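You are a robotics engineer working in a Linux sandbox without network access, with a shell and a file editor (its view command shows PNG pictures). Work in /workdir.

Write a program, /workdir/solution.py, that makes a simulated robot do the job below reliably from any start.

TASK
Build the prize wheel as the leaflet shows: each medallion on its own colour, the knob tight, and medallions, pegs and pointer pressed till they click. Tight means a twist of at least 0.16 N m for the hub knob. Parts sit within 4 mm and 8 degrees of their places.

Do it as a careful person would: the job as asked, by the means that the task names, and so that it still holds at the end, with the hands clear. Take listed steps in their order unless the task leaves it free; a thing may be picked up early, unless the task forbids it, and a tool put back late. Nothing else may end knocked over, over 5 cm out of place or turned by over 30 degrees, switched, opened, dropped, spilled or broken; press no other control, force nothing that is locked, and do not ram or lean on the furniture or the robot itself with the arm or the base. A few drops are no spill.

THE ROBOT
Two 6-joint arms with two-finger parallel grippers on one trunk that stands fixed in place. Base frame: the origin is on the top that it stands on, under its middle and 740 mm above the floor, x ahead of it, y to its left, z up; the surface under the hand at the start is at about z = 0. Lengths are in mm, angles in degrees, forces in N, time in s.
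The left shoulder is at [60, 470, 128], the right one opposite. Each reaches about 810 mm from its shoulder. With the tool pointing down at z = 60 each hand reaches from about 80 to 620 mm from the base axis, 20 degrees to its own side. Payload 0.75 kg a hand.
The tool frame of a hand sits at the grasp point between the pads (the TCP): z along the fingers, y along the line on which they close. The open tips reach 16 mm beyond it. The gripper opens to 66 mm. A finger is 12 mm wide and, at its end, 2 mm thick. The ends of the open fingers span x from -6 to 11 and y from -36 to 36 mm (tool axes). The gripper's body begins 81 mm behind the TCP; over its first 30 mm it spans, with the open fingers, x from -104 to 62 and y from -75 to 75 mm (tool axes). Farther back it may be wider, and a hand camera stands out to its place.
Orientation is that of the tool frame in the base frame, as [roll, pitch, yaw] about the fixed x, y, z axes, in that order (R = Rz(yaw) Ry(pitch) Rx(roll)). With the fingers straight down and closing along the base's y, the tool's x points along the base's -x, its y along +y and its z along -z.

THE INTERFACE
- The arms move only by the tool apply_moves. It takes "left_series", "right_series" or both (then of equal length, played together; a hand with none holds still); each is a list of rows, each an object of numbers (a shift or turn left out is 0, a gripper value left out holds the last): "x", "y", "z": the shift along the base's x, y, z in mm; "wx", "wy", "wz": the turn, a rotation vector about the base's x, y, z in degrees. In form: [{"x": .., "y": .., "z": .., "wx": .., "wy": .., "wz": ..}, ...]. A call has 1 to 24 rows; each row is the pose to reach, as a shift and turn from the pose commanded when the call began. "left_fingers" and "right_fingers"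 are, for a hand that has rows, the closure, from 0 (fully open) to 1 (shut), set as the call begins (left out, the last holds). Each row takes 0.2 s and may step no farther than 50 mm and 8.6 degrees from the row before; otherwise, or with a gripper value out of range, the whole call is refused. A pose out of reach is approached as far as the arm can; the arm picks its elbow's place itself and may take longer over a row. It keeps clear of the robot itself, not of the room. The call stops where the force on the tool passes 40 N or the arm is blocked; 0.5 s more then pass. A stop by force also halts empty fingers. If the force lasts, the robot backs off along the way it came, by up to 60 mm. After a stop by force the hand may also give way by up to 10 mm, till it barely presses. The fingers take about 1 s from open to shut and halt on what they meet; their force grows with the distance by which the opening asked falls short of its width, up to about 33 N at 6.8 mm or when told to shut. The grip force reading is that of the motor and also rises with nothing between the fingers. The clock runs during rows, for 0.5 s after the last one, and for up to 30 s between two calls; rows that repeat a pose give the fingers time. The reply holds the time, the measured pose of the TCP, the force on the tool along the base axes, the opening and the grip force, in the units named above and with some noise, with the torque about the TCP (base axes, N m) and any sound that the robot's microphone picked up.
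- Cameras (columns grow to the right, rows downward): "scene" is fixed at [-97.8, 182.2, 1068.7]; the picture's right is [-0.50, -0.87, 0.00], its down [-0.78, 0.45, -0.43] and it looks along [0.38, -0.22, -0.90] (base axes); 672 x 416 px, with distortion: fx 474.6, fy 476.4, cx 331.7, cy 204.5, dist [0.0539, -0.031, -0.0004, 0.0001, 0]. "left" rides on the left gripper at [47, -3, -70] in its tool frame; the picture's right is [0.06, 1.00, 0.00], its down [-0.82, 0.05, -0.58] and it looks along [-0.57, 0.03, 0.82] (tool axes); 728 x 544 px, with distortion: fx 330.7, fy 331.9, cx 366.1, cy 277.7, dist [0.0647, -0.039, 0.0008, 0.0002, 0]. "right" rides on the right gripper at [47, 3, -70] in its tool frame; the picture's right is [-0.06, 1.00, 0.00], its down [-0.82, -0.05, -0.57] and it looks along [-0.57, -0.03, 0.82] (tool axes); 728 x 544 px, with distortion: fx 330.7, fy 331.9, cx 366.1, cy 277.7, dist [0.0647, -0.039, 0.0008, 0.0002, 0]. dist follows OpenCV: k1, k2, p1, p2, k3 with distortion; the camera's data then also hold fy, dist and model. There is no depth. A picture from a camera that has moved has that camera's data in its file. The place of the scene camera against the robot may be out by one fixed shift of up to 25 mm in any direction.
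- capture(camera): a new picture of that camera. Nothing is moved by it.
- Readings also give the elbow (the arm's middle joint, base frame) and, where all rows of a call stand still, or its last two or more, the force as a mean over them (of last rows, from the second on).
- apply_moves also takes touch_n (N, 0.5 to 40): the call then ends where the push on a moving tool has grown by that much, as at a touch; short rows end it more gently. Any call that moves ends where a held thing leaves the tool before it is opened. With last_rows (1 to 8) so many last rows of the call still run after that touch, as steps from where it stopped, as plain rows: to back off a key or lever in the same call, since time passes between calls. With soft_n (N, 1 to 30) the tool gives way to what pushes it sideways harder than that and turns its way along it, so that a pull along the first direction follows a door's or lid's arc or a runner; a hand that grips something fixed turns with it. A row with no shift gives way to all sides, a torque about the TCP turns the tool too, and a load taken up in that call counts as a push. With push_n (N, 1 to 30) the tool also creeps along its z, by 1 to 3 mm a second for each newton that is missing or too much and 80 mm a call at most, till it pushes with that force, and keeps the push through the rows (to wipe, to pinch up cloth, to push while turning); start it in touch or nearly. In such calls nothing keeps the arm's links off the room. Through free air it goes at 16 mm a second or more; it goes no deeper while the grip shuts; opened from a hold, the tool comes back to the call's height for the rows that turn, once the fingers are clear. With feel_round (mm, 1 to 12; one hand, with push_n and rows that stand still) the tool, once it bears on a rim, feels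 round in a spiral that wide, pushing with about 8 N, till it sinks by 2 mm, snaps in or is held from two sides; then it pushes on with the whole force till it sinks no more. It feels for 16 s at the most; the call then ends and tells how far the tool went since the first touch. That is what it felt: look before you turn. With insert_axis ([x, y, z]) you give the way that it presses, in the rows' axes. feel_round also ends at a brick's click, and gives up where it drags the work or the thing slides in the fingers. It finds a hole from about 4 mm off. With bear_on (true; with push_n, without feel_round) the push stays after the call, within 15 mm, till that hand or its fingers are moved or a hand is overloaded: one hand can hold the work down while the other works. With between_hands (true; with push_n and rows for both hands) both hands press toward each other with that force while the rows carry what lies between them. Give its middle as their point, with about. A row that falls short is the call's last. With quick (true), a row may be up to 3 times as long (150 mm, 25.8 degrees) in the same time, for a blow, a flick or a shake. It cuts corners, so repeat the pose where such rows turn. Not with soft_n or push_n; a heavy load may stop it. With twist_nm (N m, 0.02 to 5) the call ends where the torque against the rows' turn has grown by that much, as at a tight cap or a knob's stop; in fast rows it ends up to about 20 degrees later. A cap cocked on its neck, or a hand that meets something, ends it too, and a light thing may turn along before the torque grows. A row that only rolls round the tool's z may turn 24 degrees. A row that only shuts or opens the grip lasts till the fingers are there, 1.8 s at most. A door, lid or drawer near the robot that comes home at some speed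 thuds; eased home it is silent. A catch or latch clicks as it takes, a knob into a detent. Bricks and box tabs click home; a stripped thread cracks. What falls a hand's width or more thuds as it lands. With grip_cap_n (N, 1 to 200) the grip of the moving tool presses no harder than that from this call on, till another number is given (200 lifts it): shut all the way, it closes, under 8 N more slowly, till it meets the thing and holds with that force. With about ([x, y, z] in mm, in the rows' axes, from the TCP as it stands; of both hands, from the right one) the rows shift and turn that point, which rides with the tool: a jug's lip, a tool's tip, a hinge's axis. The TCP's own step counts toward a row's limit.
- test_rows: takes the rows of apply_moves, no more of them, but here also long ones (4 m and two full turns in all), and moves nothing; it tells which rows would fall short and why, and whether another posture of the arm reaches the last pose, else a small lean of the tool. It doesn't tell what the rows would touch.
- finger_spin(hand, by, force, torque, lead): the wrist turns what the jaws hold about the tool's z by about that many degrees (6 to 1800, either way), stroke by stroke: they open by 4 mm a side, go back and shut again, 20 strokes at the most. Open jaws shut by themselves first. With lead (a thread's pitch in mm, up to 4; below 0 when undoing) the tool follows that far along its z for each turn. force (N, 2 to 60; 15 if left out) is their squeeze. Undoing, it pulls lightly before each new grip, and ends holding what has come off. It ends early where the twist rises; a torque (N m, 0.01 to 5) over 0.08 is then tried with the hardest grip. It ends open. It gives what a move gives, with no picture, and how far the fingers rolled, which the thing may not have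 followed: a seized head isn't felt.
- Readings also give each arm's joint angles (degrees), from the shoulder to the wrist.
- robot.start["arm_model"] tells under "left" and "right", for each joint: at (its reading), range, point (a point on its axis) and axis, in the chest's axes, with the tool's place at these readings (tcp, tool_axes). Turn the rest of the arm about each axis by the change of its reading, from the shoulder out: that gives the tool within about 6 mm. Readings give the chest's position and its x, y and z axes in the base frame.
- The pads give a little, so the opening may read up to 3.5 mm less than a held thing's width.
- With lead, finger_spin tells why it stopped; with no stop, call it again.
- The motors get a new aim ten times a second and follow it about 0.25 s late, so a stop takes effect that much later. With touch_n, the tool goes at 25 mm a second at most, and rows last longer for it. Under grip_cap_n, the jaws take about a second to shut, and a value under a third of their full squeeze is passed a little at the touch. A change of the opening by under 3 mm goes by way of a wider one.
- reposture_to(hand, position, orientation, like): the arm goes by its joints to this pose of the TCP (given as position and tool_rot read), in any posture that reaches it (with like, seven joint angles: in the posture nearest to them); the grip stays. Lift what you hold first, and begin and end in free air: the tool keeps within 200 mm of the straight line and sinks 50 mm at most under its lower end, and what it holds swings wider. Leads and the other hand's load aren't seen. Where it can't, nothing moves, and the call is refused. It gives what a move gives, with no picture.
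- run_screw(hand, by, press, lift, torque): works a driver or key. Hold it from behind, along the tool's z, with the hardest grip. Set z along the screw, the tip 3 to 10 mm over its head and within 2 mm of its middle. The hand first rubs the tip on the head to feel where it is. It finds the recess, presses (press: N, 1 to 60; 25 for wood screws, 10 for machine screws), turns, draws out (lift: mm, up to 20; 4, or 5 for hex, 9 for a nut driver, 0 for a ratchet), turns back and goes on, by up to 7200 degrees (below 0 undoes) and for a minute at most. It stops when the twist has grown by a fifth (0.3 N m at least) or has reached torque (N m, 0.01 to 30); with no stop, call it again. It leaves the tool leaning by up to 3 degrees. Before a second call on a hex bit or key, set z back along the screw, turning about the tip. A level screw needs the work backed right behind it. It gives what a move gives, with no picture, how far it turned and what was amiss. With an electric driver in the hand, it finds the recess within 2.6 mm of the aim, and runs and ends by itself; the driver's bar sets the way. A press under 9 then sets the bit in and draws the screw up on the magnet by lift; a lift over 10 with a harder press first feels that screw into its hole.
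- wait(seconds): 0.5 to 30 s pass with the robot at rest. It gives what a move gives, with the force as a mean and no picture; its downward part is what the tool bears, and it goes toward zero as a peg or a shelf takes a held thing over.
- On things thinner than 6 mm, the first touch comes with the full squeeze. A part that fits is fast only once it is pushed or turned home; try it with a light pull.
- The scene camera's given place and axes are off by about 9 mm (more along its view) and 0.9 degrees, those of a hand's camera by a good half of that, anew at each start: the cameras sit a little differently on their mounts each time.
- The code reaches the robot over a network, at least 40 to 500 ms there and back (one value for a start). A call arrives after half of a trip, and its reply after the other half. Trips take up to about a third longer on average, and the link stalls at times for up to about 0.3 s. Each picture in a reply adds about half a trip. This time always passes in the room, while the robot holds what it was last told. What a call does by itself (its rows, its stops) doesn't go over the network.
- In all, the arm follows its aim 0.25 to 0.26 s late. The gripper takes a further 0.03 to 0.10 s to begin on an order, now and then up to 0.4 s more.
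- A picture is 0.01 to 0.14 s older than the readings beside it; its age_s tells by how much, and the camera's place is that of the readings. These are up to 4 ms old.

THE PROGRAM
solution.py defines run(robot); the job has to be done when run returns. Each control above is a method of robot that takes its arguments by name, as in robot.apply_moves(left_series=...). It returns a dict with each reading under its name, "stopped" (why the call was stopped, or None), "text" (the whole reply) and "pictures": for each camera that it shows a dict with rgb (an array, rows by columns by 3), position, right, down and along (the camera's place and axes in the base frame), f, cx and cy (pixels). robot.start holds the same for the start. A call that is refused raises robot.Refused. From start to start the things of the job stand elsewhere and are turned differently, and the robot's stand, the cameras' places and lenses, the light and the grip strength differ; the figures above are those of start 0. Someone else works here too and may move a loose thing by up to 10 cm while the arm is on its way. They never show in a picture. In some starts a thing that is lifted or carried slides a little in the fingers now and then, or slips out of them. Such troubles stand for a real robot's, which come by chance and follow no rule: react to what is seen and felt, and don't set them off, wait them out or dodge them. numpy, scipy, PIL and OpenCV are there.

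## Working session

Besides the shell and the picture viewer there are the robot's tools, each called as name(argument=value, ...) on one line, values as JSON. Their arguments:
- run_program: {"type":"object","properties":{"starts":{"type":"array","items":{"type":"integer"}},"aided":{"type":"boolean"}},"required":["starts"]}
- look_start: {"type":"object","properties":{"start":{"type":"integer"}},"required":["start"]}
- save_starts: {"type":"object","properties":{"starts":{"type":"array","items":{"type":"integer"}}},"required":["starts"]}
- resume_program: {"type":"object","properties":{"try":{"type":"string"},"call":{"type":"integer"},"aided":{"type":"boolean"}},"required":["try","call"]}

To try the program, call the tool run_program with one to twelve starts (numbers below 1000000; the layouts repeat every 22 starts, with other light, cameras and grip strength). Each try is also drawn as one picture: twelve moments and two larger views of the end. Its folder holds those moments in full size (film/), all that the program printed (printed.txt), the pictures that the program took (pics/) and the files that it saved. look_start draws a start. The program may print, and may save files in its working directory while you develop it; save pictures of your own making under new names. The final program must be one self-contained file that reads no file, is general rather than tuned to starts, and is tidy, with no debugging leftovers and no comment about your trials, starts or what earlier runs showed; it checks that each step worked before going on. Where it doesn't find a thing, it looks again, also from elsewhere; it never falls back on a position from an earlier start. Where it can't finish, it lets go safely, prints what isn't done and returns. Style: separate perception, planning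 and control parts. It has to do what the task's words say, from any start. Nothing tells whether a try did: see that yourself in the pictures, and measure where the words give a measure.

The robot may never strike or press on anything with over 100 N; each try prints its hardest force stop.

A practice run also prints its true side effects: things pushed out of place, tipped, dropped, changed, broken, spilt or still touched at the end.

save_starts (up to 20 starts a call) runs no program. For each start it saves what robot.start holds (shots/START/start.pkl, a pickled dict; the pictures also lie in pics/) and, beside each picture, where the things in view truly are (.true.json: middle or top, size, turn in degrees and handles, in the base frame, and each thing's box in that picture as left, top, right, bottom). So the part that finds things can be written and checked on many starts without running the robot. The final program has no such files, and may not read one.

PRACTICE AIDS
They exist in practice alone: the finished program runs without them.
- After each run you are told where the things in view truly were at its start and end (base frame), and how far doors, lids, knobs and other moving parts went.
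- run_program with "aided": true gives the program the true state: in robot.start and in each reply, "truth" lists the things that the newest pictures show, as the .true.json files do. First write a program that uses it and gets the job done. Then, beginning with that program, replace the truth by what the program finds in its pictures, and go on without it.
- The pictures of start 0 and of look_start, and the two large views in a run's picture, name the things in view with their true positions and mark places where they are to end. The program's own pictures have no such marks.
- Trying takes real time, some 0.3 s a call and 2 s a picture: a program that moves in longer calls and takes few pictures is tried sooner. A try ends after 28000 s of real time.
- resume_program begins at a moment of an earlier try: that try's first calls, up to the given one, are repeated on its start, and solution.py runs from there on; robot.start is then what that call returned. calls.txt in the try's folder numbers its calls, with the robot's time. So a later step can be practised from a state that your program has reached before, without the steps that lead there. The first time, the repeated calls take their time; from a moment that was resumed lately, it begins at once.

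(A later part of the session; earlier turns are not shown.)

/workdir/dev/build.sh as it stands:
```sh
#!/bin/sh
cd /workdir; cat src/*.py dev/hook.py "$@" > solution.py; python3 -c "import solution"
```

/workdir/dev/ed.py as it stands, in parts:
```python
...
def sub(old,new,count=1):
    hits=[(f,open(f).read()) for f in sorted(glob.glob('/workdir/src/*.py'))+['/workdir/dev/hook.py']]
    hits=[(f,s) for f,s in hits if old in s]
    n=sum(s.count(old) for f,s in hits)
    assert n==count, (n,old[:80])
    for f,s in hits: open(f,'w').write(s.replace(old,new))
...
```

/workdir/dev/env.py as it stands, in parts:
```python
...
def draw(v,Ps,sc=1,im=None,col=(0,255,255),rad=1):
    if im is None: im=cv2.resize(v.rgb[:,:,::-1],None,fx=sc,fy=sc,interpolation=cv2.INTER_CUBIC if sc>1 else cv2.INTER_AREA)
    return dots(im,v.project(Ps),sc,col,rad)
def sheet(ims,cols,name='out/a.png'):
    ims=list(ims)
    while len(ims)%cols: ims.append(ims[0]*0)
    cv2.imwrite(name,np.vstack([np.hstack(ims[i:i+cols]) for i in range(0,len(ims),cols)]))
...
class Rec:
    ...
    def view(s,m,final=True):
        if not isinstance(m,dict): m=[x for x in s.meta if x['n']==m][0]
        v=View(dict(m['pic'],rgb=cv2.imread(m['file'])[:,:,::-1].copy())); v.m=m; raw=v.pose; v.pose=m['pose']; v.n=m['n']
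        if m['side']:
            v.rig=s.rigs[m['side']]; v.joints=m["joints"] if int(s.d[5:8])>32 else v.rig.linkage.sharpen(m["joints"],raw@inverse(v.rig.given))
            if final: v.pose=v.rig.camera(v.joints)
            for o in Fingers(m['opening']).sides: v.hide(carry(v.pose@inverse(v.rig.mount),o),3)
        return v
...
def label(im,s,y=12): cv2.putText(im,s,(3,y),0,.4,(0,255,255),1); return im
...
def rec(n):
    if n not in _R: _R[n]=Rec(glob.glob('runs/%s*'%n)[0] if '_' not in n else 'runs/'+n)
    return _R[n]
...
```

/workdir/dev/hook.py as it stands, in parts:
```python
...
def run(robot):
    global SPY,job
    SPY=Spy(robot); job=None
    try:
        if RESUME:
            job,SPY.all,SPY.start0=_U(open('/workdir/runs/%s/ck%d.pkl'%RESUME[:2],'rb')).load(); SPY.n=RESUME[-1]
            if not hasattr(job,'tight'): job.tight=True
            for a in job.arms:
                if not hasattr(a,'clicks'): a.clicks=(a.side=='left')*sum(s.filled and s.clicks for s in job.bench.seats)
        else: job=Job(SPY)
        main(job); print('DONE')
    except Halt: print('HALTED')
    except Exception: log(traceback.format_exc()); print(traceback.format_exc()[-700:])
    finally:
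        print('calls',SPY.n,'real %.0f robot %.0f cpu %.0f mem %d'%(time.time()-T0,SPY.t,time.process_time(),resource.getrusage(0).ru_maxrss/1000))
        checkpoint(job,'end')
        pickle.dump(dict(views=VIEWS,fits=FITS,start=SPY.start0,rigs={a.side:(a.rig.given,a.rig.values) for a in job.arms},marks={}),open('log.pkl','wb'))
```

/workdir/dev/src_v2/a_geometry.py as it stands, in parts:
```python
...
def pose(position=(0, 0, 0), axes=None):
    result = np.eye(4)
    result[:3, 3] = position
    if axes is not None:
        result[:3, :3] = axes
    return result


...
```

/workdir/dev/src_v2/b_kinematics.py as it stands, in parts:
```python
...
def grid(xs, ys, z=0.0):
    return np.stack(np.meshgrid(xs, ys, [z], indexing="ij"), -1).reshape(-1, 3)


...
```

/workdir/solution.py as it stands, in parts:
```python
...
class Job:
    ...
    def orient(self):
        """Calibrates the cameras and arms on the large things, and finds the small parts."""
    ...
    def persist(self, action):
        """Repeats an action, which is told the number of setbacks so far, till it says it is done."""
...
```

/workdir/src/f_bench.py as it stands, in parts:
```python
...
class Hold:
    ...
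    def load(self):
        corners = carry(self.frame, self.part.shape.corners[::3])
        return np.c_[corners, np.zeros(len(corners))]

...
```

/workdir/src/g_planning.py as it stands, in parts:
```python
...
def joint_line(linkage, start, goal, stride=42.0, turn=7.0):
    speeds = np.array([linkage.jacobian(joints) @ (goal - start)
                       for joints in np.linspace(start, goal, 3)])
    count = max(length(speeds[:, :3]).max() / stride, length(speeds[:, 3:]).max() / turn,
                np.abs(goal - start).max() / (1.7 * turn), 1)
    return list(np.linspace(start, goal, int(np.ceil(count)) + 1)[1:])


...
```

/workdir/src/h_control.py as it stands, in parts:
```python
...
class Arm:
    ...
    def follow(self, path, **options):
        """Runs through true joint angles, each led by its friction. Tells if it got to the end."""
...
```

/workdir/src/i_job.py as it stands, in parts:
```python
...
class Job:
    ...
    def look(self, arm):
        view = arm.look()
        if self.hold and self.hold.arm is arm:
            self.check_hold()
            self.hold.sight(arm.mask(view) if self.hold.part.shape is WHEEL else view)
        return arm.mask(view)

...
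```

```bash
cd /workdir && sed -n 290,530p src/i_job.py
```

```text
            self.miss(part, part.middle)
            raise Setback(f"the {part.shape.name} does not lie on its seat")
        if part is self.bench.wheel:
            part.frame = level([*seen.frame[:2, 3], 34], heading(seen.frame[:, 0]))

    # ----- Work on the fitted parts -----

    def tighten(self, seat):
        """Turns the knob, stroke by stroke, till it withstands a fresh grip too."""
        def grasp():
            return shifted(tool, (knob.frame[:3, 3] - carry(tool, GRIP)) * [1, 1, 0])

        arm, tool = wrench(self.arms, seat)
        opening, free, idle = 2 * KNOB.radius + 22, True, []
        self.reach(arm, shifted(tool, 25 * UP), opening=opening)
        knob = self.sight_seat(arm, seat).at(pose(3 * UP)).loosened(seat.frame, 0, 0, 3, 0, 0, 0)
        arm.glide(shifted(grasp(), 3 * UP), 9)
        for _ in range(14):
            for _ in range(3):
                arm.settle(grasp(), 1)
                seen = knob.loosened(knob.frame, 2, 2, 1, .3, .3, .1).refined(self.look(arm), KNOB)
                trace("knob", round(seen.share, 2), seen.frame[:3, 3], arm.tip)  # DEV
                knob = seen if seen.share > .3 else knob
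                if length(gap(grasp(), arm.tool)[:2]) < 1.5:
                    break
            arm.grip()
            if not arm.holds(KNOB):
                arm.release(opening)
                if seen.share < .3:
                    return self.undo(seat)
                raise Setback("the knob slid out of the fingers")
            if not free and self.withstands(arm, np.median(idle)):
                self.tight = True
                arm.play([arm.command] * 4, opening=opening)
                arm.rise(HOVER)
                return True
            free = self.stroke(arm, knob.frame[:3, 3])
            knob = replace(knob, frame=shifted(knob.frame, (arm.tip - knob.frame[:3, 3]) * [1, 1, 0]))
            arm.release(opening)
            arm.spin(arm.posture(grasp())[5] - arm.joints[5] - 2)
            idle.append(abs(arm.torque))
        raise Setback("the knob does not get tight")

    def withstands(self, arm, idle):
        """Twists the knob on a little at a time. Tells if the twist rose to that of a tight knob."""
        for _ in range(10):
            arm.spin(3)
            if arm.torque - idle > self.TIGHT:
                print(f"the knob is twisted tight with {arm.torque - idle:.2f} N m")
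                return True
        return False

    @property
    def unclicked(self):
        """How many of the fitted parts, by the sounds so far, have still to click home."""
        return (sum(seat.filled and seat.clicks for seat in self.bench.seats)
                - sum(arm.clicks for arm in self.arms))

    def push_home(self, seat, force):
        """Presses on a fitted part with the shut fingers."""
        arm, tool = thumb(self.bench.space(), self.arms, seat)
        before = seat.frame
        self.reach(arm, shifted(tool, UP * HOVER), opening=FORK)
        tool = shifted(tool, gap(self.sight_seat(arm, seat).frame, before)[:3])
        arm.glide(arm.over(tool, STANDOFF + 6), 9, opening=0)
        arm.settle(arm.over(tool, STANDOFF + 3), 1)
        air = arm.tip[2] - carry(tool, GRIP)[2]
        arm.sink(air + 7, force, air - 3)
        arm.relax()
        arm.rise(HOVER)

    def secure(self, seat):
        """Presses the part in a seat, and then its neighbours, till no click is missing."""
        fitted = sorted((other for other in self.bench.seats if other.filled and other.clicks),
                        key=lambda other: length(gap(other.frame, seat.frame)[:3]))
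        for other, force in [(seat, 10)] + [(other, 15) for other in fitted[:3]]:
            if self.unclicked > 0:
                self.push_home(other, force)
        return self.unclicked <= 0 or self.undo(seat)

    def undo(self, seat):
        """Counts a part that cannot be made fast as loose again, to be fitted anew."""
        print(f"the {seat.kind.name} has to be fitted anew")
        self.recover()
        self.bench.empty(seat)
        return True

    def turn_wheel(self, aim, tolerance):
        """Turns the wheel to a heading by a medallion, with the open fingers as a fork."""
        def remaining():
            return wrap(aim - heading(wheel.frame[:, 0]))

        wheel, turn = self.bench.wheel, wrap(aim - heading(self.bench.wheel.frame[:, 0]))
        if abs(turn) > tolerance:
            free = [arm for arm in self.arms if not self.hold or arm is not self.hold.arm]
            arm, seat, place = fork(self.bench, free, turn)
            self.reach(arm, shifted(wheel.frame @ place, UP * HOVER), opening=FORK)
            self.sight_seat(arm, seat)
            turn += wrap(remaining() - turn)
            arm.glide(shifted(wheel.frame @ place, 2 * UP), 9)
            arm.settle(wheel.frame @ place, 2)
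            angles = np.linspace(0, turn + 2.5 * np.sign(turn), int(abs(turn) / 6) + 4)
            path = [arm.posture(wheel.frame @ level((0, 0, 0), angle) @ place) for angle in angles]
            wheel.frame = wheel.frame @ level((0, 0, 0), turn)
            arm.follow(path, opening=31)
            arm.release(FORK)
            arm.rise(HOVER)
            self.sight_seat(arm, seat)
            self.secure(seat)
        return abs(remaining()) <= tolerance

    # ----- The sequence -----

    def carry_on(self, part, seats, setbacks):
        """Brings a part one leg nearer to a seat, or into it."""
        leg, turn = Planner(self.bench, self.arms, part, seats, self.hold, setbacks).next_leg()
        trace("leg", part, leg, turn)  # DEV
        if turn:
            return self.turn_wheel(heading(self.bench.wheel.frame[:, 0]) + turn, min(abs(turn) / 2, 12))
        arm, seat, target = leg.give.arm, leg.stop.seat, None
        if seat and part.shape is WHEEL:  # once in the hand, the wheel hides the axle
            target = seat.expected()
            if not self.hold:
                self.reach(arm, lookout(leg.give.tool, seat))
                target = self.sight_seat(arm, seat)
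        if not self.hold:
            self.pick(part, leg.take)
        if seat:
            self.reach(arm, lookout(leg.give.tool, seat))
            if target:
                self.look(arm)
            self.insert(leg, target or self.sight_seat(arm, seat))
        else:
            self.set_down(leg)

    def recover(self):
        """Brings the hands clear after a setback, and looks for a part that has got away."""
        lost = self.hold if self.hold and not self.hold.firm else None
        if lost:
            self.hold, spot = None, lost.arm.tip
            lost.arm.release(max(lost.grasp.opening, lost.arm.opening + 8))
        for arm in self.arms:
            height = 100 + (self.hold.part.shape.pinch if self.hold else 0)
            if arm.tip[2] < height:
                arm.relax()
                arm.rise(height - arm.tip[2])
        if lost:
            self.miss(lost.part, spot)

    def persist(self, action):
        """Repeats an action, which is told the number of setbacks so far, till it says it is done."""
        setbacks = troubled = 0
        for _ in range(2 * self.PATIENCE):
            try:
                if troubled:
                    self.recover()
                troubled = False
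                if action(setbacks):
                    return
            except (Setback, self.robot.Refused) as setback:
                print("setback:", setback)
                trace("setback", setback)  # DEV
                setbacks, troubled = setbacks + 1, True
                if setbacks == self.PATIENCE:
                    break
        raise Setback("too many setbacks")

    def fit_one(self, seats):
        """Fills one of the seats."""
        def advance(setbacks):
            nonlocal part, since
            if part in self.bench.candidates and setbacks > since + 2 and not self.hold:
                self.miss(part, part.middle)
            if part not in self.bench.candidates:
                part, since = self.find(seats), setbacks
            self.carry_on(part, [seat for seat in seats if seat.kind is part.shape], setbacks)
            return any(seat.filled for seat in seats)

        part, since = None, 0
        self.persist(advance)
        seat = next(seat for seat in seats if seat.filled)
        if seat.kind is KNOB:
            self.persist(lambda setbacks: self.tighten(seat))
            self.persist(lambda setbacks: self.review() or True)  # the wheel may have turned along
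        elif seat.clicks:
            self.persist(lambda setbacks: self.secure(seat))

    def home(self, tolerance):
        """Turns the wheel's red sector to the pointer's post, as the leaflet shows it."""
        self.persist(lambda setbacks: any(self.turn_wheel(heading(self.bench.base.frame[:, 0]), limit)
                                          for limit in np.linspace(tolerance, 6.5, 4)))

    def build(self):
        if not self.bench:  # DEV
            self.persist(lambda setbacks: self.orient() or True)
        for _ in range(len(self.bench.seats) + self.REFITS):
            empty = self.bench.due
            if not empty:
                break
            trace("checkpoint", self, empty)  # DEV
            if empty[0].kind is SPACER:
                self.home(3)
            self.fit_one(empty)
        self.persist(lambda setbacks: self.review() or True)
        self.home(6)

    def withdraw(self):
        """Sets down whatever is still in a hand, and brings both hands clear."""
        if self.hold:
            self.set_down(Planner(self.bench, self.arms, self.hold.part, [], self.hold, 0).refuge())
        if self.bench:
            self.park(*self.arms)
        return True

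    def arrears(self):
        """What is not done."""
        if not self.bench:
            return ["the kit was not found, so nothing is built"]
        return ([f"a {seat.kind.name} is not fitted" for seat in self.bench.seats if not seat.filled]
                + ["the knob is not tight"] * (not self.tight)
                + ["a part has not clicked home"] * max(self.unclicked, 0))


def run(robot):
    job = Job(robot)
    for task in (job.build, job.recover, lambda: job.persist(lambda setbacks: job.withdraw())):
        try:
            task()
        except (Setback, robot.Refused) as setback:
            print("gave up:", setback)
    for arrear in job.arrears():
        print("not done:", arrear)
    if not job.arrears():
        print("the prize wheel is built")
```

```bash
cd /workdir && cat dev/ed.py dev/ls.sh dev/lc.sh dev/env.py dev/ck.py dev/pv.py dev/tr.py dev/st1.py; python3 - <<'E'
exec(open('dev/ed.py').read())
sub('''        if not self.bench:  # DEV
            self.persist(lambda setbacks: self.orient() or True)
''','''        self.persist(lambda setbacks: self.orient() or True)
''')
s=open('dev/hook.py').read()
s=s.replace("            if not hasattr(job,'tight'): job.tight=True\n","            Job.orient=lambda self: None\n            if not hasattr(job,'tight'): job.tight=True\n")
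open('dev/hook.py','w').write(s)
E
cat > dev/final.sh <<'E'
#!/bin/sh
cd /workdir; cat src/*.py | grep -v '# DEV' > solution.py; python3 -c "import solution"; grep -n 'trace\|DEV' solution.py; wc -l solution.py
E
chmod +x dev/final.sh; dev/final.sh
```

```text
import glob
def sub(old,new,count=1):
    hits=[(f,open(f).read()) for f in sorted(glob.glob('/workdir/src/*.py'))+['/workdir/dev/hook.py']]
    hits=[(f,s) for f,s in hits if old in s]
    n=sum(s.count(old) for f,s in hits)
    assert n==count, (n,old[:80])
    for f,s in hits: open(f,'w').write(s.replace(old,new))
def block(first,until,new):
    """replace from `first` up to (not including) `until`"""
    hits=[(f,open(f).read()) for f in sorted(glob.glob('/workdir/src/*.py'))+['/workdir/dev/hook.py']]
    hits=[(f,s) for f,s in hits if first in s]; assert len(hits)==1 and hits[0][1].count(first)==1,(len(hits),first)
    f,s=hits[0]; a=s.index(first); b=s.index(until,a+len(first)) if until else len(s)
    open(f,'w').write(s[:a]+new+s[b:])
#!/bin/sh
# summary log: ls.sh run [from] [to]
f=$(ls -d /workdir/runs/$1* | head -1)/log.txt
awk -v a=${2:-0} -v b=${3:-99999} '/^#[0-9]/{n=substr($1,2)+0} n>=a&&n<=b' $f | grep -E "^LEG|^SETB|heard|out of reach|passed its limit" | sed -E "s/^(#[0-9]+) .*heard: ([^']*)'.*/ \1 \2/; s/^(#[0-9]+) .*out of reach.*/ \1 OOR/; s/^(#[0-9]+) .*limit at ([0-9]+).*/ \1 STOP\2/; s/ medallion//; s/\.[0-9]([] ])/\1/g; s/ turn 0//; s/'(l|r)[a-z]*',/\1/; s/^LEG //; s/ op [0-9]+ [0-9]+//; s/; the commanded.*//" | tr '\n' '~' | sed 's/~ #/ #/g' | tr '~' '\n' | cut -c1-200
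#!/bin/sh
# compact log: lc.sh run from to [exclude]
/workdir/dev/lg.sh $1 $2 $3 "PART|${4:-xxxx}" | sed -E -e 's/ t [0-9.]+ / /; s/ q \[[^]]*\]//; s/ tq [-0-9.]+//; s/^#[0-9]+ [lr] [0-9]+ .* settle /s/; s/ op [0-9.]+ +(sink|miss)/ \1/; s/sink left/L/; s/push/P/; s/\{.fingers.: /F/; s/^(#[0-9]+ [lr] [0-9]+) .*miss.*/\1 go/' | tr '\n' '~' | sed -E 's/~s\[/ s[/g; s/~ (guide|LINE|sight)/ \1/g' | tr '~' '\n' | cut -c1-330
import os
os.environ['OMP_NUM_THREADS']=os.environ['OPENBLAS_NUM_THREADS']='1'
import glob,pickle,time,json,sys
for _f in sorted(glob.glob('/workdir/src/*.py')): exec(compile(open(_f).read(),_f,'exec'))
np.set_printoptions(suppress=True,precision=2,linewidth=200)
def dots(im,px,sc,col=(0,255,255),rad=1):
    for u in px:
        if abs(u).max()<2000: cv2.circle(im,tuple(np.round(((u+.5)*sc-.5)*8).astype(int).tolist()),int(8*rad),col,-1,cv2.LINE_AA,3)
    return im
def draw(v,Ps,sc=1,im=None,col=(0,255,255),rad=1):
    if im is None: im=cv2.resize(v.rgb[:,:,::-1],None,fx=sc,fy=sc,interpolation=cv2.INTER_CUBIC if sc>1 else cv2.INTER_AREA)
    return dots(im,v.project(Ps),sc,col,rad)
def sheet(ims,cols,name='out/a.png'):
    ims=list(ims)
    while len(ims)%cols: ims.append(ims[0]*0)
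    cv2.imwrite(name,np.vstack([np.hstack(ims[i:i+cols]) for i in range(0,len(ims),cols)]))
def trace(*a): pass
class Rec:
    def __init__(s,d):
        s.d=d; s.D=D=pickle.load(open(d+'/log.pkl','rb')); st=D['start']; s.marks=D['marks']; s.rigs={}
        for k,(g,v) in D['rigs'].items(): s.rigs[k]=HandRig(Linkage(st['arm_model'][k],st['chest position']),g); s.rigs[k].values[:len(v)]=v
        s.meta=D['views']; F=sorted([f for f in glob.glob(d+'/pics/*.png')],key=lambda f:int(os.path.basename(f).split('_')[0]))
        for m,f in zip(s.meta,F[-len(s.meta):] if len(F)>=len(s.meta) else F[3:]): m['file']=f
    def view(s,m,final=True):
        if not isinstance(m,dict): m=[x for x in s.meta if x['n']==m][0]
        v=View(dict(m['pic'],rgb=cv2.imread(m['file'])[:,:,::-1].copy())); v.m=m; raw=v.pose; v.pose=m['pose']; v.n=m['n']
        if m['side']:
            v.rig=s.rigs[m['side']]; v.joints=m["joints"] if int(s.d[5:8])>32 else v.rig.linkage.sharpen(m["joints"],raw@inverse(v.rig.given))
            if final: v.pose=v.rig.camera(v.joints)
            for o in Fingers(m['opening']).sides: v.hide(carry(v.pose@inverse(v.rig.mount),o),3)
        return v
    def truth(s):
        T=[]
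        for m in s.meta:
            for t in m['truth'] or []:
                if not any(t['name']==u['name'] and length(np.subtract(t['centre'],u['centre']))<4 for u in T): T.append(t)
        return T
def kind_of(t):
    n=t['name']
    for k in KINDS:
        if n.endswith(k.name): return k
def frame_of(t,flip=False):
    k=kind_of(t); c=np.array(t['centre'],float)
    if k is POINTER: return level(c+polar(20,t['yaw'])-UP*9.5,t['yaw']+180)
    A=np.eye(3)
    if t['tilt']>45: A=rot([0,0,t['yaw']+90+180*flip])@rot([0,t['tilt'],0])
    return pose(c,A)@pose(-UP*k.height/2)
def crop(v,c,half,sc,*sets):
    u=v.project(np.array([c]))[0].round().astype(int); M=np.float32([[sc,0,(half-u[0]+.5)*sc-.5],[0,sc,(half-u[1]+.5)*sc-.5]])
    im=cv2.warpAffine(v.rgb[:,:,::-1],M,(int(2*half*sc),)*2,flags=cv2.INTER_CUBIC); im=np.uint8(255*(im/255.)**.75)
    for P,col in zip(sets,((255,255,0),(255,0,255),(0,255,0))): dots(im,v.project(P)-u+half,sc,col,.8)
    return im[::-1,::-1].copy()
def label(im,s,y=12): cv2.putText(im,s,(3,y),0,.4,(0,255,255),1); return im
_R={}
def rec(n):
    if n not in _R: _R[n]=Rec(glob.glob('runs/%s*'%n)[0] if '_' not in n else 'runs/'+n)
    return _R[n]
SURV='005_start5 005_start21 006_start1 006_start2 006_start6 006_start9 006_start10 006_start12 006_start17 006_start19'.split()
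import re
class _U(pickle.Unpickler):
    def persistent_load(s,n): return None if n=='SPY' else eval(n,globals())
def load(d,n):
    N=sorted(int(re.findall(r'ck(\d+)',f)[0]) for f in glob.glob('runs/%s/ck*.pkl'%d)); n=[x for x in N if x>=n][0]
    return _U(open('runs/%s/ck%d.pkl'%(d,n),'rb')).load()[0],n
exec(open('dev/env.py').read())
# pv.py cols scale run:n ...
ims=[]
for sp in sys.argv[3:]:
    d,n=sp.split(':'); v=rec(d).view(int(n)); s=float(sys.argv[2])
    im=cv2.resize(v.rgb[::-1,::-1,::-1],(int(728*s),int(544*s)),interpolation=cv2.INTER_AREA); ims.append(label(np.uint8(255*(im/255.)**.8),sp))
sheet(ims,int(sys.argv[1]))
exec(open('dev/env.py').read())
R=rec(sys.argv[1]); n=int(sys.argv[2])
m=[m for m in R.meta if m['n']>=n][0]
print(m['n'])
for t in m['truth']:
    if len(sys.argv)<4 or any(a in t['name'] for a in sys.argv[3:]): print({k:v for k,v in t.items() if k not in('box',)})
import re,glob,sys
# per fitted part: calls, attempts, sounds
for d in sorted(sum((glob.glob('runs/%s*'%a) for a in sys.argv[1:]),[])):
    L=open(d+'/log.txt').read().split('CHECKPOINT')[1:]; out=[]
    for seg in L:
        legs=re.findall(r"LEG #\d+ (\w+).*?\('(\w)\w+', (-?\d+), \d+\).*?(seat|stage).*turn (-?\d+)",seg)
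        if not legs: continue
        ev=''
        for l in seg.split('\n'):
            if l.startswith('LEG'):
                m=re.search(r"\('(\w)\w+', (-?\d+), \d+\).*?(seat|stage).*turn (-?\d+)",l); ev+=' T' if m[4] not in('0','-0') else ' %s%s%s'%(m[1],m[2],'S' if m[3]=='stage' else '')
            elif 'heard' in l: ev+='*'*l.count('snap')+'o'*l.count('pop')+'!'*l.count('thud')
            elif l.startswith('SETB'): ev+='X'
            elif 'sink left' in l and float(l.split()[2])>16 and float(l.split()[4])<-1: ev+='v'
        out.append(legs[-1][0][:3]+ev)
    print(d[5:],' |'.join(out))
638:    doubt = np.sqrt(np.trace(covariance[:3, :3]) + 3 * np.trace(covariance[3:, 3:]))
2338 solution.py
```

run_program(starts=[103,108])

```text
start 103: the program ran to its end; ended at 1007 s after 410 calls; force stops 0; side effects: none; picture: runs/043_start103/film.png
truly, at the start (base frame, mm): wheel base middle [308.0, 90.0, 45.0], turned -90.0 degrees; nylon bearing middle [467.0, -214.0, 6.0], turned -139.0 degrees; prize wheel middle [346.0, 390.0, 20.0], turned -74.0 degrees; long spacer middle [387.0, -201.0, 33.0], turned -120.0 degrees; red medallion middle [210.0, -371.0, 11.0], turned 139.0 degrees; yellow medallion middle [155.0, -139.0, 11.0], turned -130.0 degrees; green medallion middle [482.0, -296.0, 11.0], turned -168.0 degrees; blue medallion middle [384.0, -151.0, 15.0], turned -1.0 degrees; white medallion middle [282.0, -325.0, 15.0], turned -177.0 degrees; hub knob middle [75.0, -199.0, 9.0], turned -32.0 degrees; black medallion middle [127.0, -331.0, 11.0], turned 69.0 degrees; brass peg middle [392.0, -233.0, 19.0], turned -12.0 degrees; brass peg middle [219.0, -55.0, 15.0], turned -176.0 degrees; brass peg middle [122.0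, -201.0, 15.0], turned 18.0 degrees; brass peg middle [404.0, -276.0, 10.0], turned -90.0 degrees; brass peg middle [328.0, -431.0, 15.0], turned -42.0 degrees
truly, at the end (base frame, mm): wheel base middle [308.0, 90.0, 45.0], turned -90.0 degrees; prize wheel middle [309.0, 110.0, 50.0], turned -119.0 degrees; long spacer middle [387.0, -201.0, 33.0], turned -120.0 degrees; red medallion middle [210.0, -371.0, 11.0], turned 139.0 degrees; yellow medallion middle [337.0, 63.0, 53.0], turned -130.0 degrees; green medallion middle [482.0, -296.0, 11.0], turned -168.0 degrees; blue medallion middle [384.0, -151.0, 15.0], turned -1.0 degrees; white medallion middle [282.0, -325.0, 15.0], turned -177.0 degrees; hub knob middle [308.0, 110.0, 76.0], turned -160.0 degrees; black medallion middle [127.0, -331.0, 11.0], turned 69.0 degrees; brass peg middle [392.0, -233.0, 19.0], turned -12.0 degrees; brass peg middle [219.0, -55.0, 15.0], turned -176.0 degrees; brass peg middle [122.0, -201.0, 15.0], turned 18.0 degrees; brass peg middle [404.0, -276.0, 10.0], turned -90.0 degrees; brass peg middle [328.0, -431.0, 15.0], turned -42.0 degrees; brass peg middle [155.0, -220.0, 15.0], turned 88.0 degrees
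the knob is twisted tight with 0.53 N m
setback: no hand can turn the wheel
setback: no hand can turn the wheel
setback: no hand can turn the wheel
setback: no hand can turn the wheel
setback: no hand can turn the wheel
setback: no hand can turn the wheel
setback: no hand can turn the wheel
setback: no hand can turn the wheel
setback: no hand can turn the wheel
setback: no hand can turn the wheel
setback: no hand can turn the wheel
setback: no hand can turn the wheel
gave up: too many setbacks
not done: a red medallion is not fitted
not done: a green medallion is not fitted
not done: a blue medallion is not fitted
not done: a white medallion is not fitted
not done: a black medallion is not fitted
not done: a peg is not fitted
not done: a peg is not fitted
not done: a peg is not fitted
not done: a peg is not fitted
not done: a peg is not fitted
not done: a peg is not fitted
not done: a spacer is not fitted
not done: a pointer is not fitted

start 108: the program ran to its end; ended at 1881 s after 1038 calls; force stops 0; side effects: none; picture: runs/043_start108/film.png
truly, at the start (base frame, mm): wheel base middle [358.0, 90.0, 45.0], turned -90.0 degrees; nylon bearing middle [458.0, -409.0, 6.0], turned -120.0 degrees; prize wheel middle [379.0, 399.0, 20.0], turned -58.0 degrees; long spacer middle [508.0, -26.0, 29.0], turned 14.0 degrees; red medallion middle [339.0, -196.0, 15.0], turned 43.0 degrees; yellow medallion middle [502.0, 82.0, 11.0], turned 5.0 degrees; green medallion middle [316.0, -426.0, 11.0], turned 9.0 degrees; blue medallion middle [518.0, -229.0, 11.0], turned 136.0 degrees; white medallion middle [573.0, -267.0, 11.0], turned 22.0 degrees; hub knob middle [147.0, -68.0, 9.0], turned 10.0 degrees; black medallion middle [511.0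, -78.0, 11.0], turned -70.0 degrees; brass peg middle [440.0, -146.0, 19.0], turned -164.0 degrees; brass peg middle [226.0, -395.0, 15.0], turned 141.0 degrees; brass peg middle [222.0, -264.0, 6.0], turned 90.0 degrees; brass peg middle [438.0, -107.0, 19.0], turned -93.0 degrees; brass peg middle [398.0, -280.0, 19.0], turned 133.0 degrees
truly, at the end (base frame, mm): wheel base middle [359.0, 90.0, 45.0], turned -90.0 degrees; prize wheel middle [359.0, 110.0, 50.0], turned -91.0 degrees; long spacer middle [359.0, -12.0, 51.0], turned 29.0 degrees; red medallion middle [358.0, 55.0, 53.0], turned 57.0 degrees; yellow medallion middle [406.0, 82.0, 53.0], turned 6.0 degrees; green medallion middle [407.0, 137.0, 53.0], turned -110.0 degrees; blue medallion middle [359.0, 165.0, 53.0], turned 16.0 degrees; white medallion middle [312.0, 138.0, 53.0], turned -83.0 degrees; hub knob middle [359.0, 110.0, 76.0], turned 39.0 degrees; black medallion middle [311.0, 83.0, 53.0], turned -116.0 degrees; brass peg middle [319.0, 181.0, 58.0], turned 60.0 degrees; brass peg middle [317.0, 39.0, 58.0], turned -159.0 degrees; brass peg middle [399.0, 39.0, 58.0], turned 84.0 degrees; brass peg middle [401.0, 181.0, 58.0], turned 135.0 degrees; brass peg middle [278.0, 111.0, 58.0], turned 103.0 degrees; brass peg middle [441.0, 109.0, 58.0], turned 10.0 degrees
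the knob is twisted tight with 0.36 N m
setback: the black medallion does not go in
setback: the black medallion does not go in
setback: the seat of the black medallion has moved
the prize wheel is built
```

```bash
cd /workdir && for r in 24 25 26; do echo == $r; grep -n "passed its limit" runs/042_start$r/log.txt | cut -c1-110 | head -8; done; ls shots | wc -l; ls shots | tr '\n' ' '; python3 -c "
import json
print(json.load(open('shots/2/pics/000_scene.true.json')) if 1 else 0)" | cut -c1-1500
```

```text
== 24
1287:#670 l 12 {'fingers': 0.0} t 1331.2 [161.7 566.4 192.8] f [2.4 4.3 3.3] tq -0.14 op 65.9 ['stopped in row
1288:SETBACK #670 stopped in row 4 (left hand): the force on the tool passed its limit at 40 N (the readings a
1472:#781 r 7 {'fingers': 0.0} t 1546.2 [547.3 -372.6 200.1] f [12.8 2.1 7.3] tq 0.07 op 65.9 ['stopped in row
1473:SETBACK #781 stopped in row 7 (right hand): the force on the tool passed its limit at 46 N (the readings 
1706:#921 l 22 {'fingers': 0.0} t 1805.8 [247.5 542.0 226.6] f [-3.1 -2.2 -2.8] tq 0.04 op 65.9 ['stopped in r
1707:SETBACK #921 stopped in row 22 (left hand): the force on the tool passed its limit at 40 N (the readings 
2028:#1114 l 10 {'fingers': 0.0} t 2160.6 [346.7 628.7 160.2] f [-1.2 -1.0 -1.0] tq -0.29 op 65.9 ['stopped in
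2029:SETBACK #1114 stopped in row 7 (left hand): the force on the tool passed its limit at 46 N (the readings 
== 25
1878:#983 l 20 {'fingers': 0.0} t 1960.8 [343.4 638.6 186.7] f [-6.6 -5.5 -3.7] tq 0.09 op 66.0 ['stopped in r
1879:SETBACK #983 stopped in row 11 (left hand): the force on the tool passed its limit at 40 N (the readings 
== 26
2207:#1189 l 7 {'fingers': 0.0} t 2622.3 [285.5 604.6 211.9] f [0.6 1.4 2.8] tq 0.28 op 66.1 ['stopped in row 
2208:SETBACK #1189 stopped in row 4 (left hand): the force on the tool passed its limit at 43 N (the readings 
2209:#1190 l 19 {'fingers': 0.0} t 2623.9 [288.2 605.3 210.2] f [1.1 0.1 2.5] tq 0.44 op 66.1 ['stopped in row
2210:SETBACK #1190 stopped in row 3 (left hand): the force on the tool passed its limit at 55 N (the readings 
2211:#1191 l 16 {'fingers': 0.0} t 2625.5 [288.9 603.6 213.1] f [0.0 -0.8 2.5] tq 0.46 op 66.1 ['stopped in ro
2212:SETBACK #1191 stopped in row 3 (left hand): the force on the tool passed its limit at 48 N (the readings 
2213:#1192 l 15 {'fingers': 0.0} t 2627.2 [289.0 604.4 212.7] f [1.6 -0.3 1.8] tq 0.28 op 66.1 ['stopped in ro
2214:SETBACK #1192 stopped in row 3 (left hand): the force on the tool passed its limit at 47 N (the readings 
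22
0 1 10 11 12 13 14 15 16 17 18 19 2 20 21 3 4 5 6 7 8 9 {'time_s': 0.0, 'things': [{'name': 'wheel base', 'centre': [266.0, -21.0, 45.0], 'size': [250.0, 210.0, 91.0], 'yaw': -90.0, 'tilt': 0, 'foot_top_z': [0.0, 91.0], 'box': [216, 155, 354, 265]}, {'name': 'nylon bearing', 'centre': [344.0, -530.0, 6.0], 'size': [54.0, 54.0, 12.0], 'yaw': -73.0, 'tilt': 0, 'foot_top_z': [0.0, 12.0], 'box': [530, 186, 560, 210]}, {'name': 'prize wheel', 'centre': [261.0, 300.0, 20.0], 'size': [184.0, 184.0, 32.0], 'yaw': -95.0, 'tilt': 0, 'foot_top_z': [4.0, 36.0], 'box': [93, 148, 175, 237]}, {'name': 'long spacer', 'centre': [116.0, -252.0, 29.0], 'size': [18.0, 18.0, 58.0], 'yaw': -9.0, 'tilt': 0, 'foot_top_z': [0.0, 58.0], 'box': [392, 287, 405, 300]}, {'name': 'red medallion', 'centre': [233.0, -313.0, 15.0], 'size': [27.0, 27.0, 21.0], 'yaw': 5.0, 'tilt': 0, 'foot_top_z': [4.0, 25.0], 'box': [425, 230, 440, 245]}, {'name': 'yellow medallion', 'centre': [67.0, -190.0, 11.0], 'size': [27.0, 27.0, 21.0], 'yaw': -25.0, 'tilt': 0, 'foot_top_z': [0.0, 21.0], 'box': [354, 309, 369, 324]}, {'name': 'green medallion', 'centre': [417.0, -236.0, 11.0], 'size': [27.0, 27.0, 21.0], 'yaw': 171.0, 'tilt': 0, 'foot_top_z': [0.0, 21.0], 'box': [394, 139, 408, 154]}, {'name': 'blue medallion', 'centre': [414.0, -50.0, 11.0], 'size': [27.0, 27.0, 21.0], 'yaw': -163.0, 'tilt': 0, 'foot_top_z': [0.0, 21.0], 'box': [304, 130, 317, 141]}, {'name': 'white medallion', 'centre': [306.0, -305.0, 15.0], 'size': [27.0, 27.0, 21.0], 'yaw': -5.0, 'tilt': 0, 'foot_top_z':
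```

```bash
cd /workdir && cat > dev/an40.py <<'E'
exec(open('dev/env.py').read())
ims=[]
for d in ['042_start24','042_start25','042_start26']:
    R=rec(d)
    M=[m for m in R.meta if m['side']=='left']
    M=sorted(M,key=lambda m:-(m['pose'][1,3]+300*m['pose'][1,2]))[:3]
    for m in M:
        v=R.view(m); print(d,m['n'],v.eye,v.pose[:3,2])
        im=draw(v,np.vstack([grid(range(0,700,10),[y]) for y in (500,600,700,800)]),1)
        ims.append(label(cv2.resize(im[::-1,::-1],None,fx=.7,fy=.7,interpolation=cv2.INTER_AREA),'%s %d'%(d,m['n'])))
sheet(ims,3)
E
python3 dev/an40.py
```

```text
042_start24 657 [556.17 535.41 218.3 ] [ 0.16  0.38 -0.91]
042_start24 899 [552.37 520.82 277.05] [ 0.4   0.43 -0.81]
042_start24 1113 [441.92 577.62 207.75] [ 0.83  0.13 -0.54]
042_start25 1202 [-80.91 574.87 239.88] [ 0.21  0.37 -0.91]
042_start25 952 [117.79 584.19 213.7 ] [ 0.19  0.29 -0.94]
042_start25 1165 [561.25 437.12 211.33] [ 0.34  0.73 -0.59]
042_start26 1188 [247.   579.95 271.35] [-0.02  0.34 -0.94]
042_start26 437 [149.56 591.48 267.63] [-0.06  0.29 -0.96]
042_start26 404 [187.68 480.16 241.36] [ 0.28  0.43 -0.86]
```

View /workdir/out/a.png

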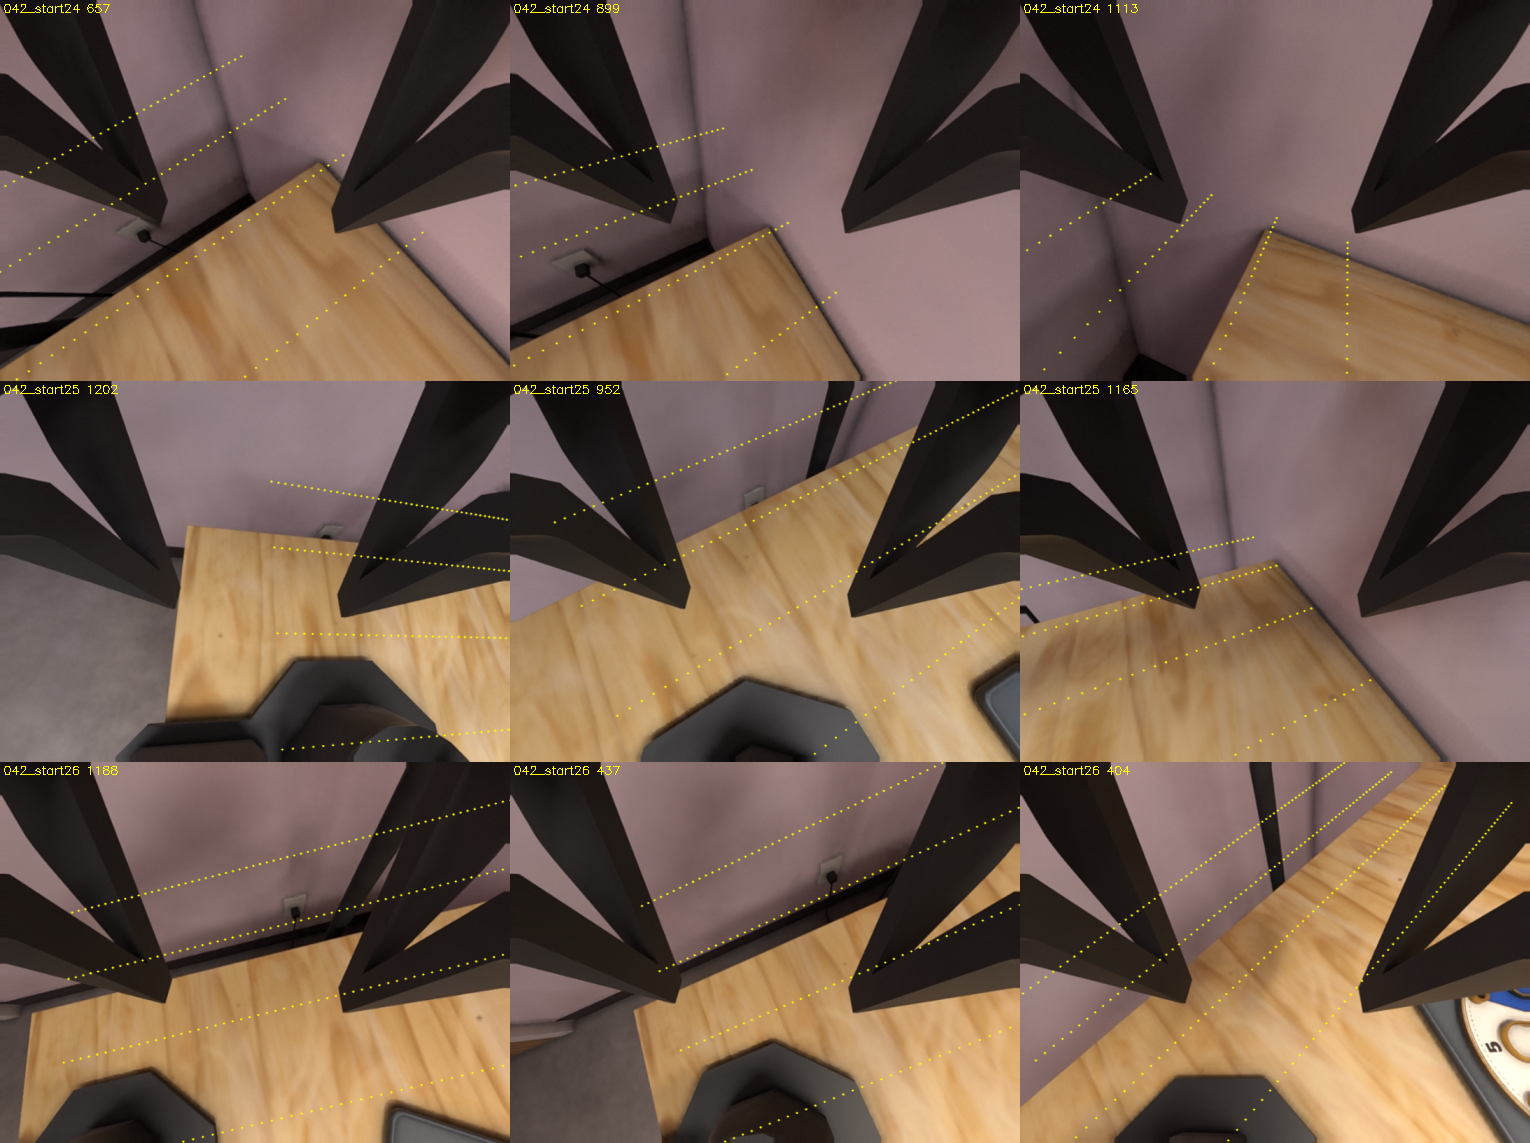

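```bash
cd /workdir && ls runs/042_start26 runs/042_start26/film | head -40; sed -n 1188,1196p runs/042_start26/calls.txt | cut -c1-300; sed -n 2200,2210p runs/042_start26/log.txt | cut -c1-400; grep -B3 "passed its limit" runs/042_start24/log.txt | cut -c1-200 | grep -v SETB; grep -B3 "passed its limit" runs/042_start25/log.txt | cut -c1-200 | grep -v SETB
```

```text
runs/042_start26:
calls.txt
ck1200.pkl
ck130.pkl
ck251.pkl
ck823.pkl
ck968.pkl
film
film.png
log.pkl
log.txt
pics
printed.txt
solution.py

runs/042_start26/film:
00_0s.png
01_69s.png
02_151s.png
03_321s.png
04_598s.png
05_822s.png
06_1129s.png
07_1367s.png
08_1829s.png
09_2090s.png
10_2355s.png
11_2640s.png
1188 2620.6 s capture
1189 2622.3 s apply_moves
1190 2623.9 s apply_moves
1191 2625.5 s apply_moves
1192 2627.2 s apply_moves
1193 2629.1 s apply_moves
1194 2630.8 s apply_moves
1195 2632.4 s apply_moves
1196 2634.0 s apply_moves
#1185 r 24  t 2615.2 [260.7 -522.7 257.1] f [6.3 -0.9 4.1] tq 0.11 op 66.1 
      miss [1.1 -0.0 -3.1] q [-15. -30. 112.   0.  98.   0.]
#1186 l 9 {'fingers': 0.0} t 2617.9 [239.7 605.5 194.2] f [0.5 0.2 1.6] tq -0.11 op 66.1 
      miss [0.0 -0.1 -2.6] q [ 40. -14. 113.  -5.  97. -35.]
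#1187 l 8  t 2620.3 [239.1 605.6 195.1] f [-2.4 -0.5 -1.9] tq -0.02 op 66.1 
      settle [-0.5 -0.1 -1.7]
#1188 capture left
#1189 l 7 {'fingers': 0.0} t 2622.3 [285.5 604.6 211.9] f [0.6 1.4 2.8] tq 0.28 op 66.1 ['stopped in row 4 (left hand): the force on the tool passed its limit at 43 N (the readings are from after the stop); the commanded pose is now the measured one']
SETBACK #1189 stopped in row 4 (left hand): the force on the tool passed its limit at 43 N (the readings are from after the stop); the commanded pose is now the measured one
#1190 l 19 {'fingers': 0.0} t 2623.9 [288.2 605.3 210.2] f [1.1 0.1 2.5] tq 0.44 op 66.1 ['stopped in row 3 (left hand): the force on the tool passed its limit at 55 N (the readings are from after the stop); the commanded pose is now the measured one']
SETBACK #1190 stopped in row 3 (left hand): the force on the tool passed its limit at 55 N (the readings are from after the stop); the commanded pose is now the measured one
#668 l 8  t 1329.4 [174.3 559.2 188.0] f [-0.6 -0.8 -1.9] tq 0.07 op 65.9 
      settle [0.0 0.2 -1.0]
#669 capture left
#670 l 12 {'fingers': 0.0} t 1331.2 [161.7 566.4 192.8] f [2.4 4.3 3.3] tq -0.14 op 65.9 ['stopped in row 4 (left hand): the force on the tool passed its limit at 40 N (the readings are from after the
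--
#779 r 8  t 1543.5 [527.2 -355.7 157.2] f [5.2 0.5 0.5] tq 0.06 op 65.9 
      settle [0.7 -1.2 0.4]
#780 capture right
#781 r 7 {'fingers': 0.0} t 1546.2 [547.3 -372.6 200.1] f [12.8 2.1 7.3] tq 0.07 op 65.9 ['stopped in row 7 (right hand): the force on the tool passed its limit at 46 N (the readings are from after th
--
#919 l 8  t 1800.3 [352.3 76.9 170.7] f [-1.3 2.6 -1.7] tq -0.01 op 65.9 
      settle [0.7 1.1 1.7]
#920 capture left
#921 l 22 {'fingers': 0.0} t 1805.8 [247.5 542.0 226.6] f [-3.1 -2.2 -2.8] tq 0.04 op 65.9 ['stopped in row 22 (left hand): the force on the tool passed its limit at 40 N (the readings are from after 
--
#1112 l 8  t 2158.2 [493.5 590.6 158.3] f [3.3 0.8 0.0] tq 0.01 op 65.9 
      settle [-0.1 0.2 -1.3]
#1113 capture left
#1114 l 10 {'fingers': 0.0} t 2160.6 [346.7 628.7 160.2] f [-1.2 -1.0 -1.0] tq -0.29 op 65.9 ['stopped in row 7 (left hand): the force on the tool passed its limit at 46 N (the readings are from after
--
#1224 r 8  t 2370.4 [454.6 -323.7 180.8] f [0.9 0.3 -1.7] tq -0.02 op 65.9 
      settle [-0.6 0.7 -2.6]
#1225 capture right
#1226 r 4 {'fingers': 0.0} t 2372.4 [528.6 -377.9 194.3] f [-2.7 -0.9 -0.3] tq -0.08 op 65.9 ['stopped in row 4 (right hand): the force on the tool passed its limit at 42 N (the readings are from afte
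--
#1345 l 8  t 2607.4 [349.0 208.1 205.2] f [-4.2 3.9 -3.3] tq 0.06 op 65.9 
      settle [-0.1 0.3 1.8]
#1346 capture left
#1347 l 19 {'fingers': 0.0} t 2612.4 [551.1 417.4 217.4] f [-5.3 1.8 -3.8] tq 0.04 op 65.9 ['stopped in row 19 (left hand): the force on the tool passed its limit at 44 N (the readings are from after 
--
#1564 l 8  t 3020.5 [-34.1 373.2 207.2] f [-1.5 -1.6 -0.1] tq 0.0 op 65.9 
      settle [0.5 0.0 -0.8]
#1565 capture left
#1566 l 24 {'fingers': 0.0} t 3025.7 [166.7 550.4 188.9] f [-0.5 0.2 1.1] tq -0.13 op 65.9 ['stopped in row 21 (left hand): the force on the tool passed its limit at 40 N (the readings are from after 
#1567 l 18 {'fingers': 0.0} t 3027.3 [200.3 540.4 192.7] f [3.3 -1.3 -0.9] tq 0.01 op 65.9 ['stopped in row 3 (left hand): the force on the tool passed its limit at 41 N (the readings are from after t
--
#1780 l 8  t 3427.0 [404.7 479.5 196.9] f [3.7 0.9 0.7] tq 0.01 op 65.9 
      settle [-1.4 1.4 1.6]
#1781 capture left
#1782 l 7 {'fingers': 0.0} t 3430.0 [282.5 581.5 166.6] f [-0.4 2.0 -0.9] tq -0.08 op 65.9 ['stopped in row 7 (left hand): the force on the tool passed its limit at 40 N (the readings are from after t
--
#1929 r 8  t 3711.8 [178.3 -626.8 171.2] f [-0.3 2.0 -2.0] tq -0.03 op 65.9 
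      settle [0.6 0.3 -0.5]
#1930 capture right
#1931 r 13 {'fingers': 0.0} t 3715.8 [548.1 -479.5 191.7] f [11.5 2.5 6.9] tq -0.21 op 65.9 ['stopped in row 13 (right hand): the force on the tool passed its limit at 41 N (the readings are from afte
--
#2203 r 8  t 4254.3 [467.8 -316.7 197.4] f [1.3 1.1 1.3] tq -0.03 op 65.9 ['hardest press of base, trunk or arm so far: 37 N']
      settle [-0.9 -0.2 1.1]
#2204 capture right
#2205 r 3 {'fingers': 0.0} t 4256.2 [529.5 -358.3 207.8] f [6.7 1.2 6.8] tq 0.11 op 65.9 ['hardest press of base, trunk or arm so far: 37 N', 'stopped in row 3 (right hand): the force on the tool pass
#981 l 8  t 1957.7 [495.8 443.1 172.6] f [-3.8 -0.2 -2.6] tq 0.06 op 66.0 
      settle [-1.0 -0.2 -0.8]
#982 capture left
#983 l 20 {'fingers': 0.0} t 1960.8 [343.4 638.6 186.7] f [-6.6 -5.5 -3.7] tq 0.09 op 66.0 ['stopped in row 11 (left hand): the force on the tool passed its limit at 40 N (the readings are from after 
```

View /workdir/runs/042_start26/film.png

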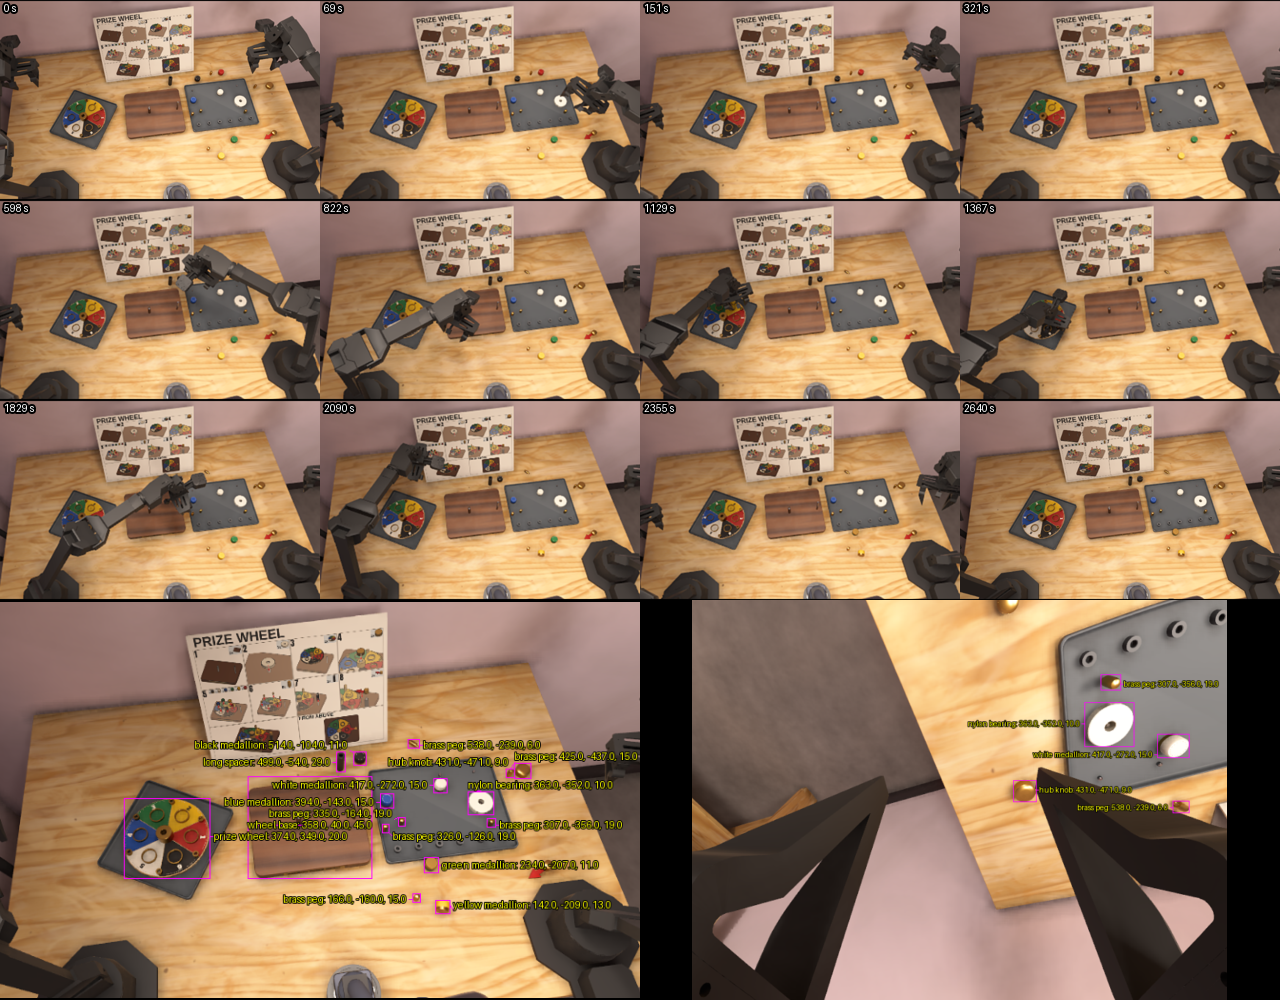

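```bash
cd /workdir && cat > dev/x10.py <<'E'
def main(job):
    L,R=job.arms
    def go(a,q): a.follow(joint_line(a.linkage,a.joints,np.array(q,float)))
    go(L,[-25,-40,112,0,98,0]); go(R,R.rest)
    for q in ([65,-30,112,0,45,0],[35,20,80,-50,45,40]):
        go(R,q); R.look()
    go(R,R.rest); go(L,[-65,-30,112,0,45,0]); L.look()
    go(L,[10,-50,122,0,50,0]); L.look()
E
dev/build.sh dev/x10.py
```

```text
(no output)
```

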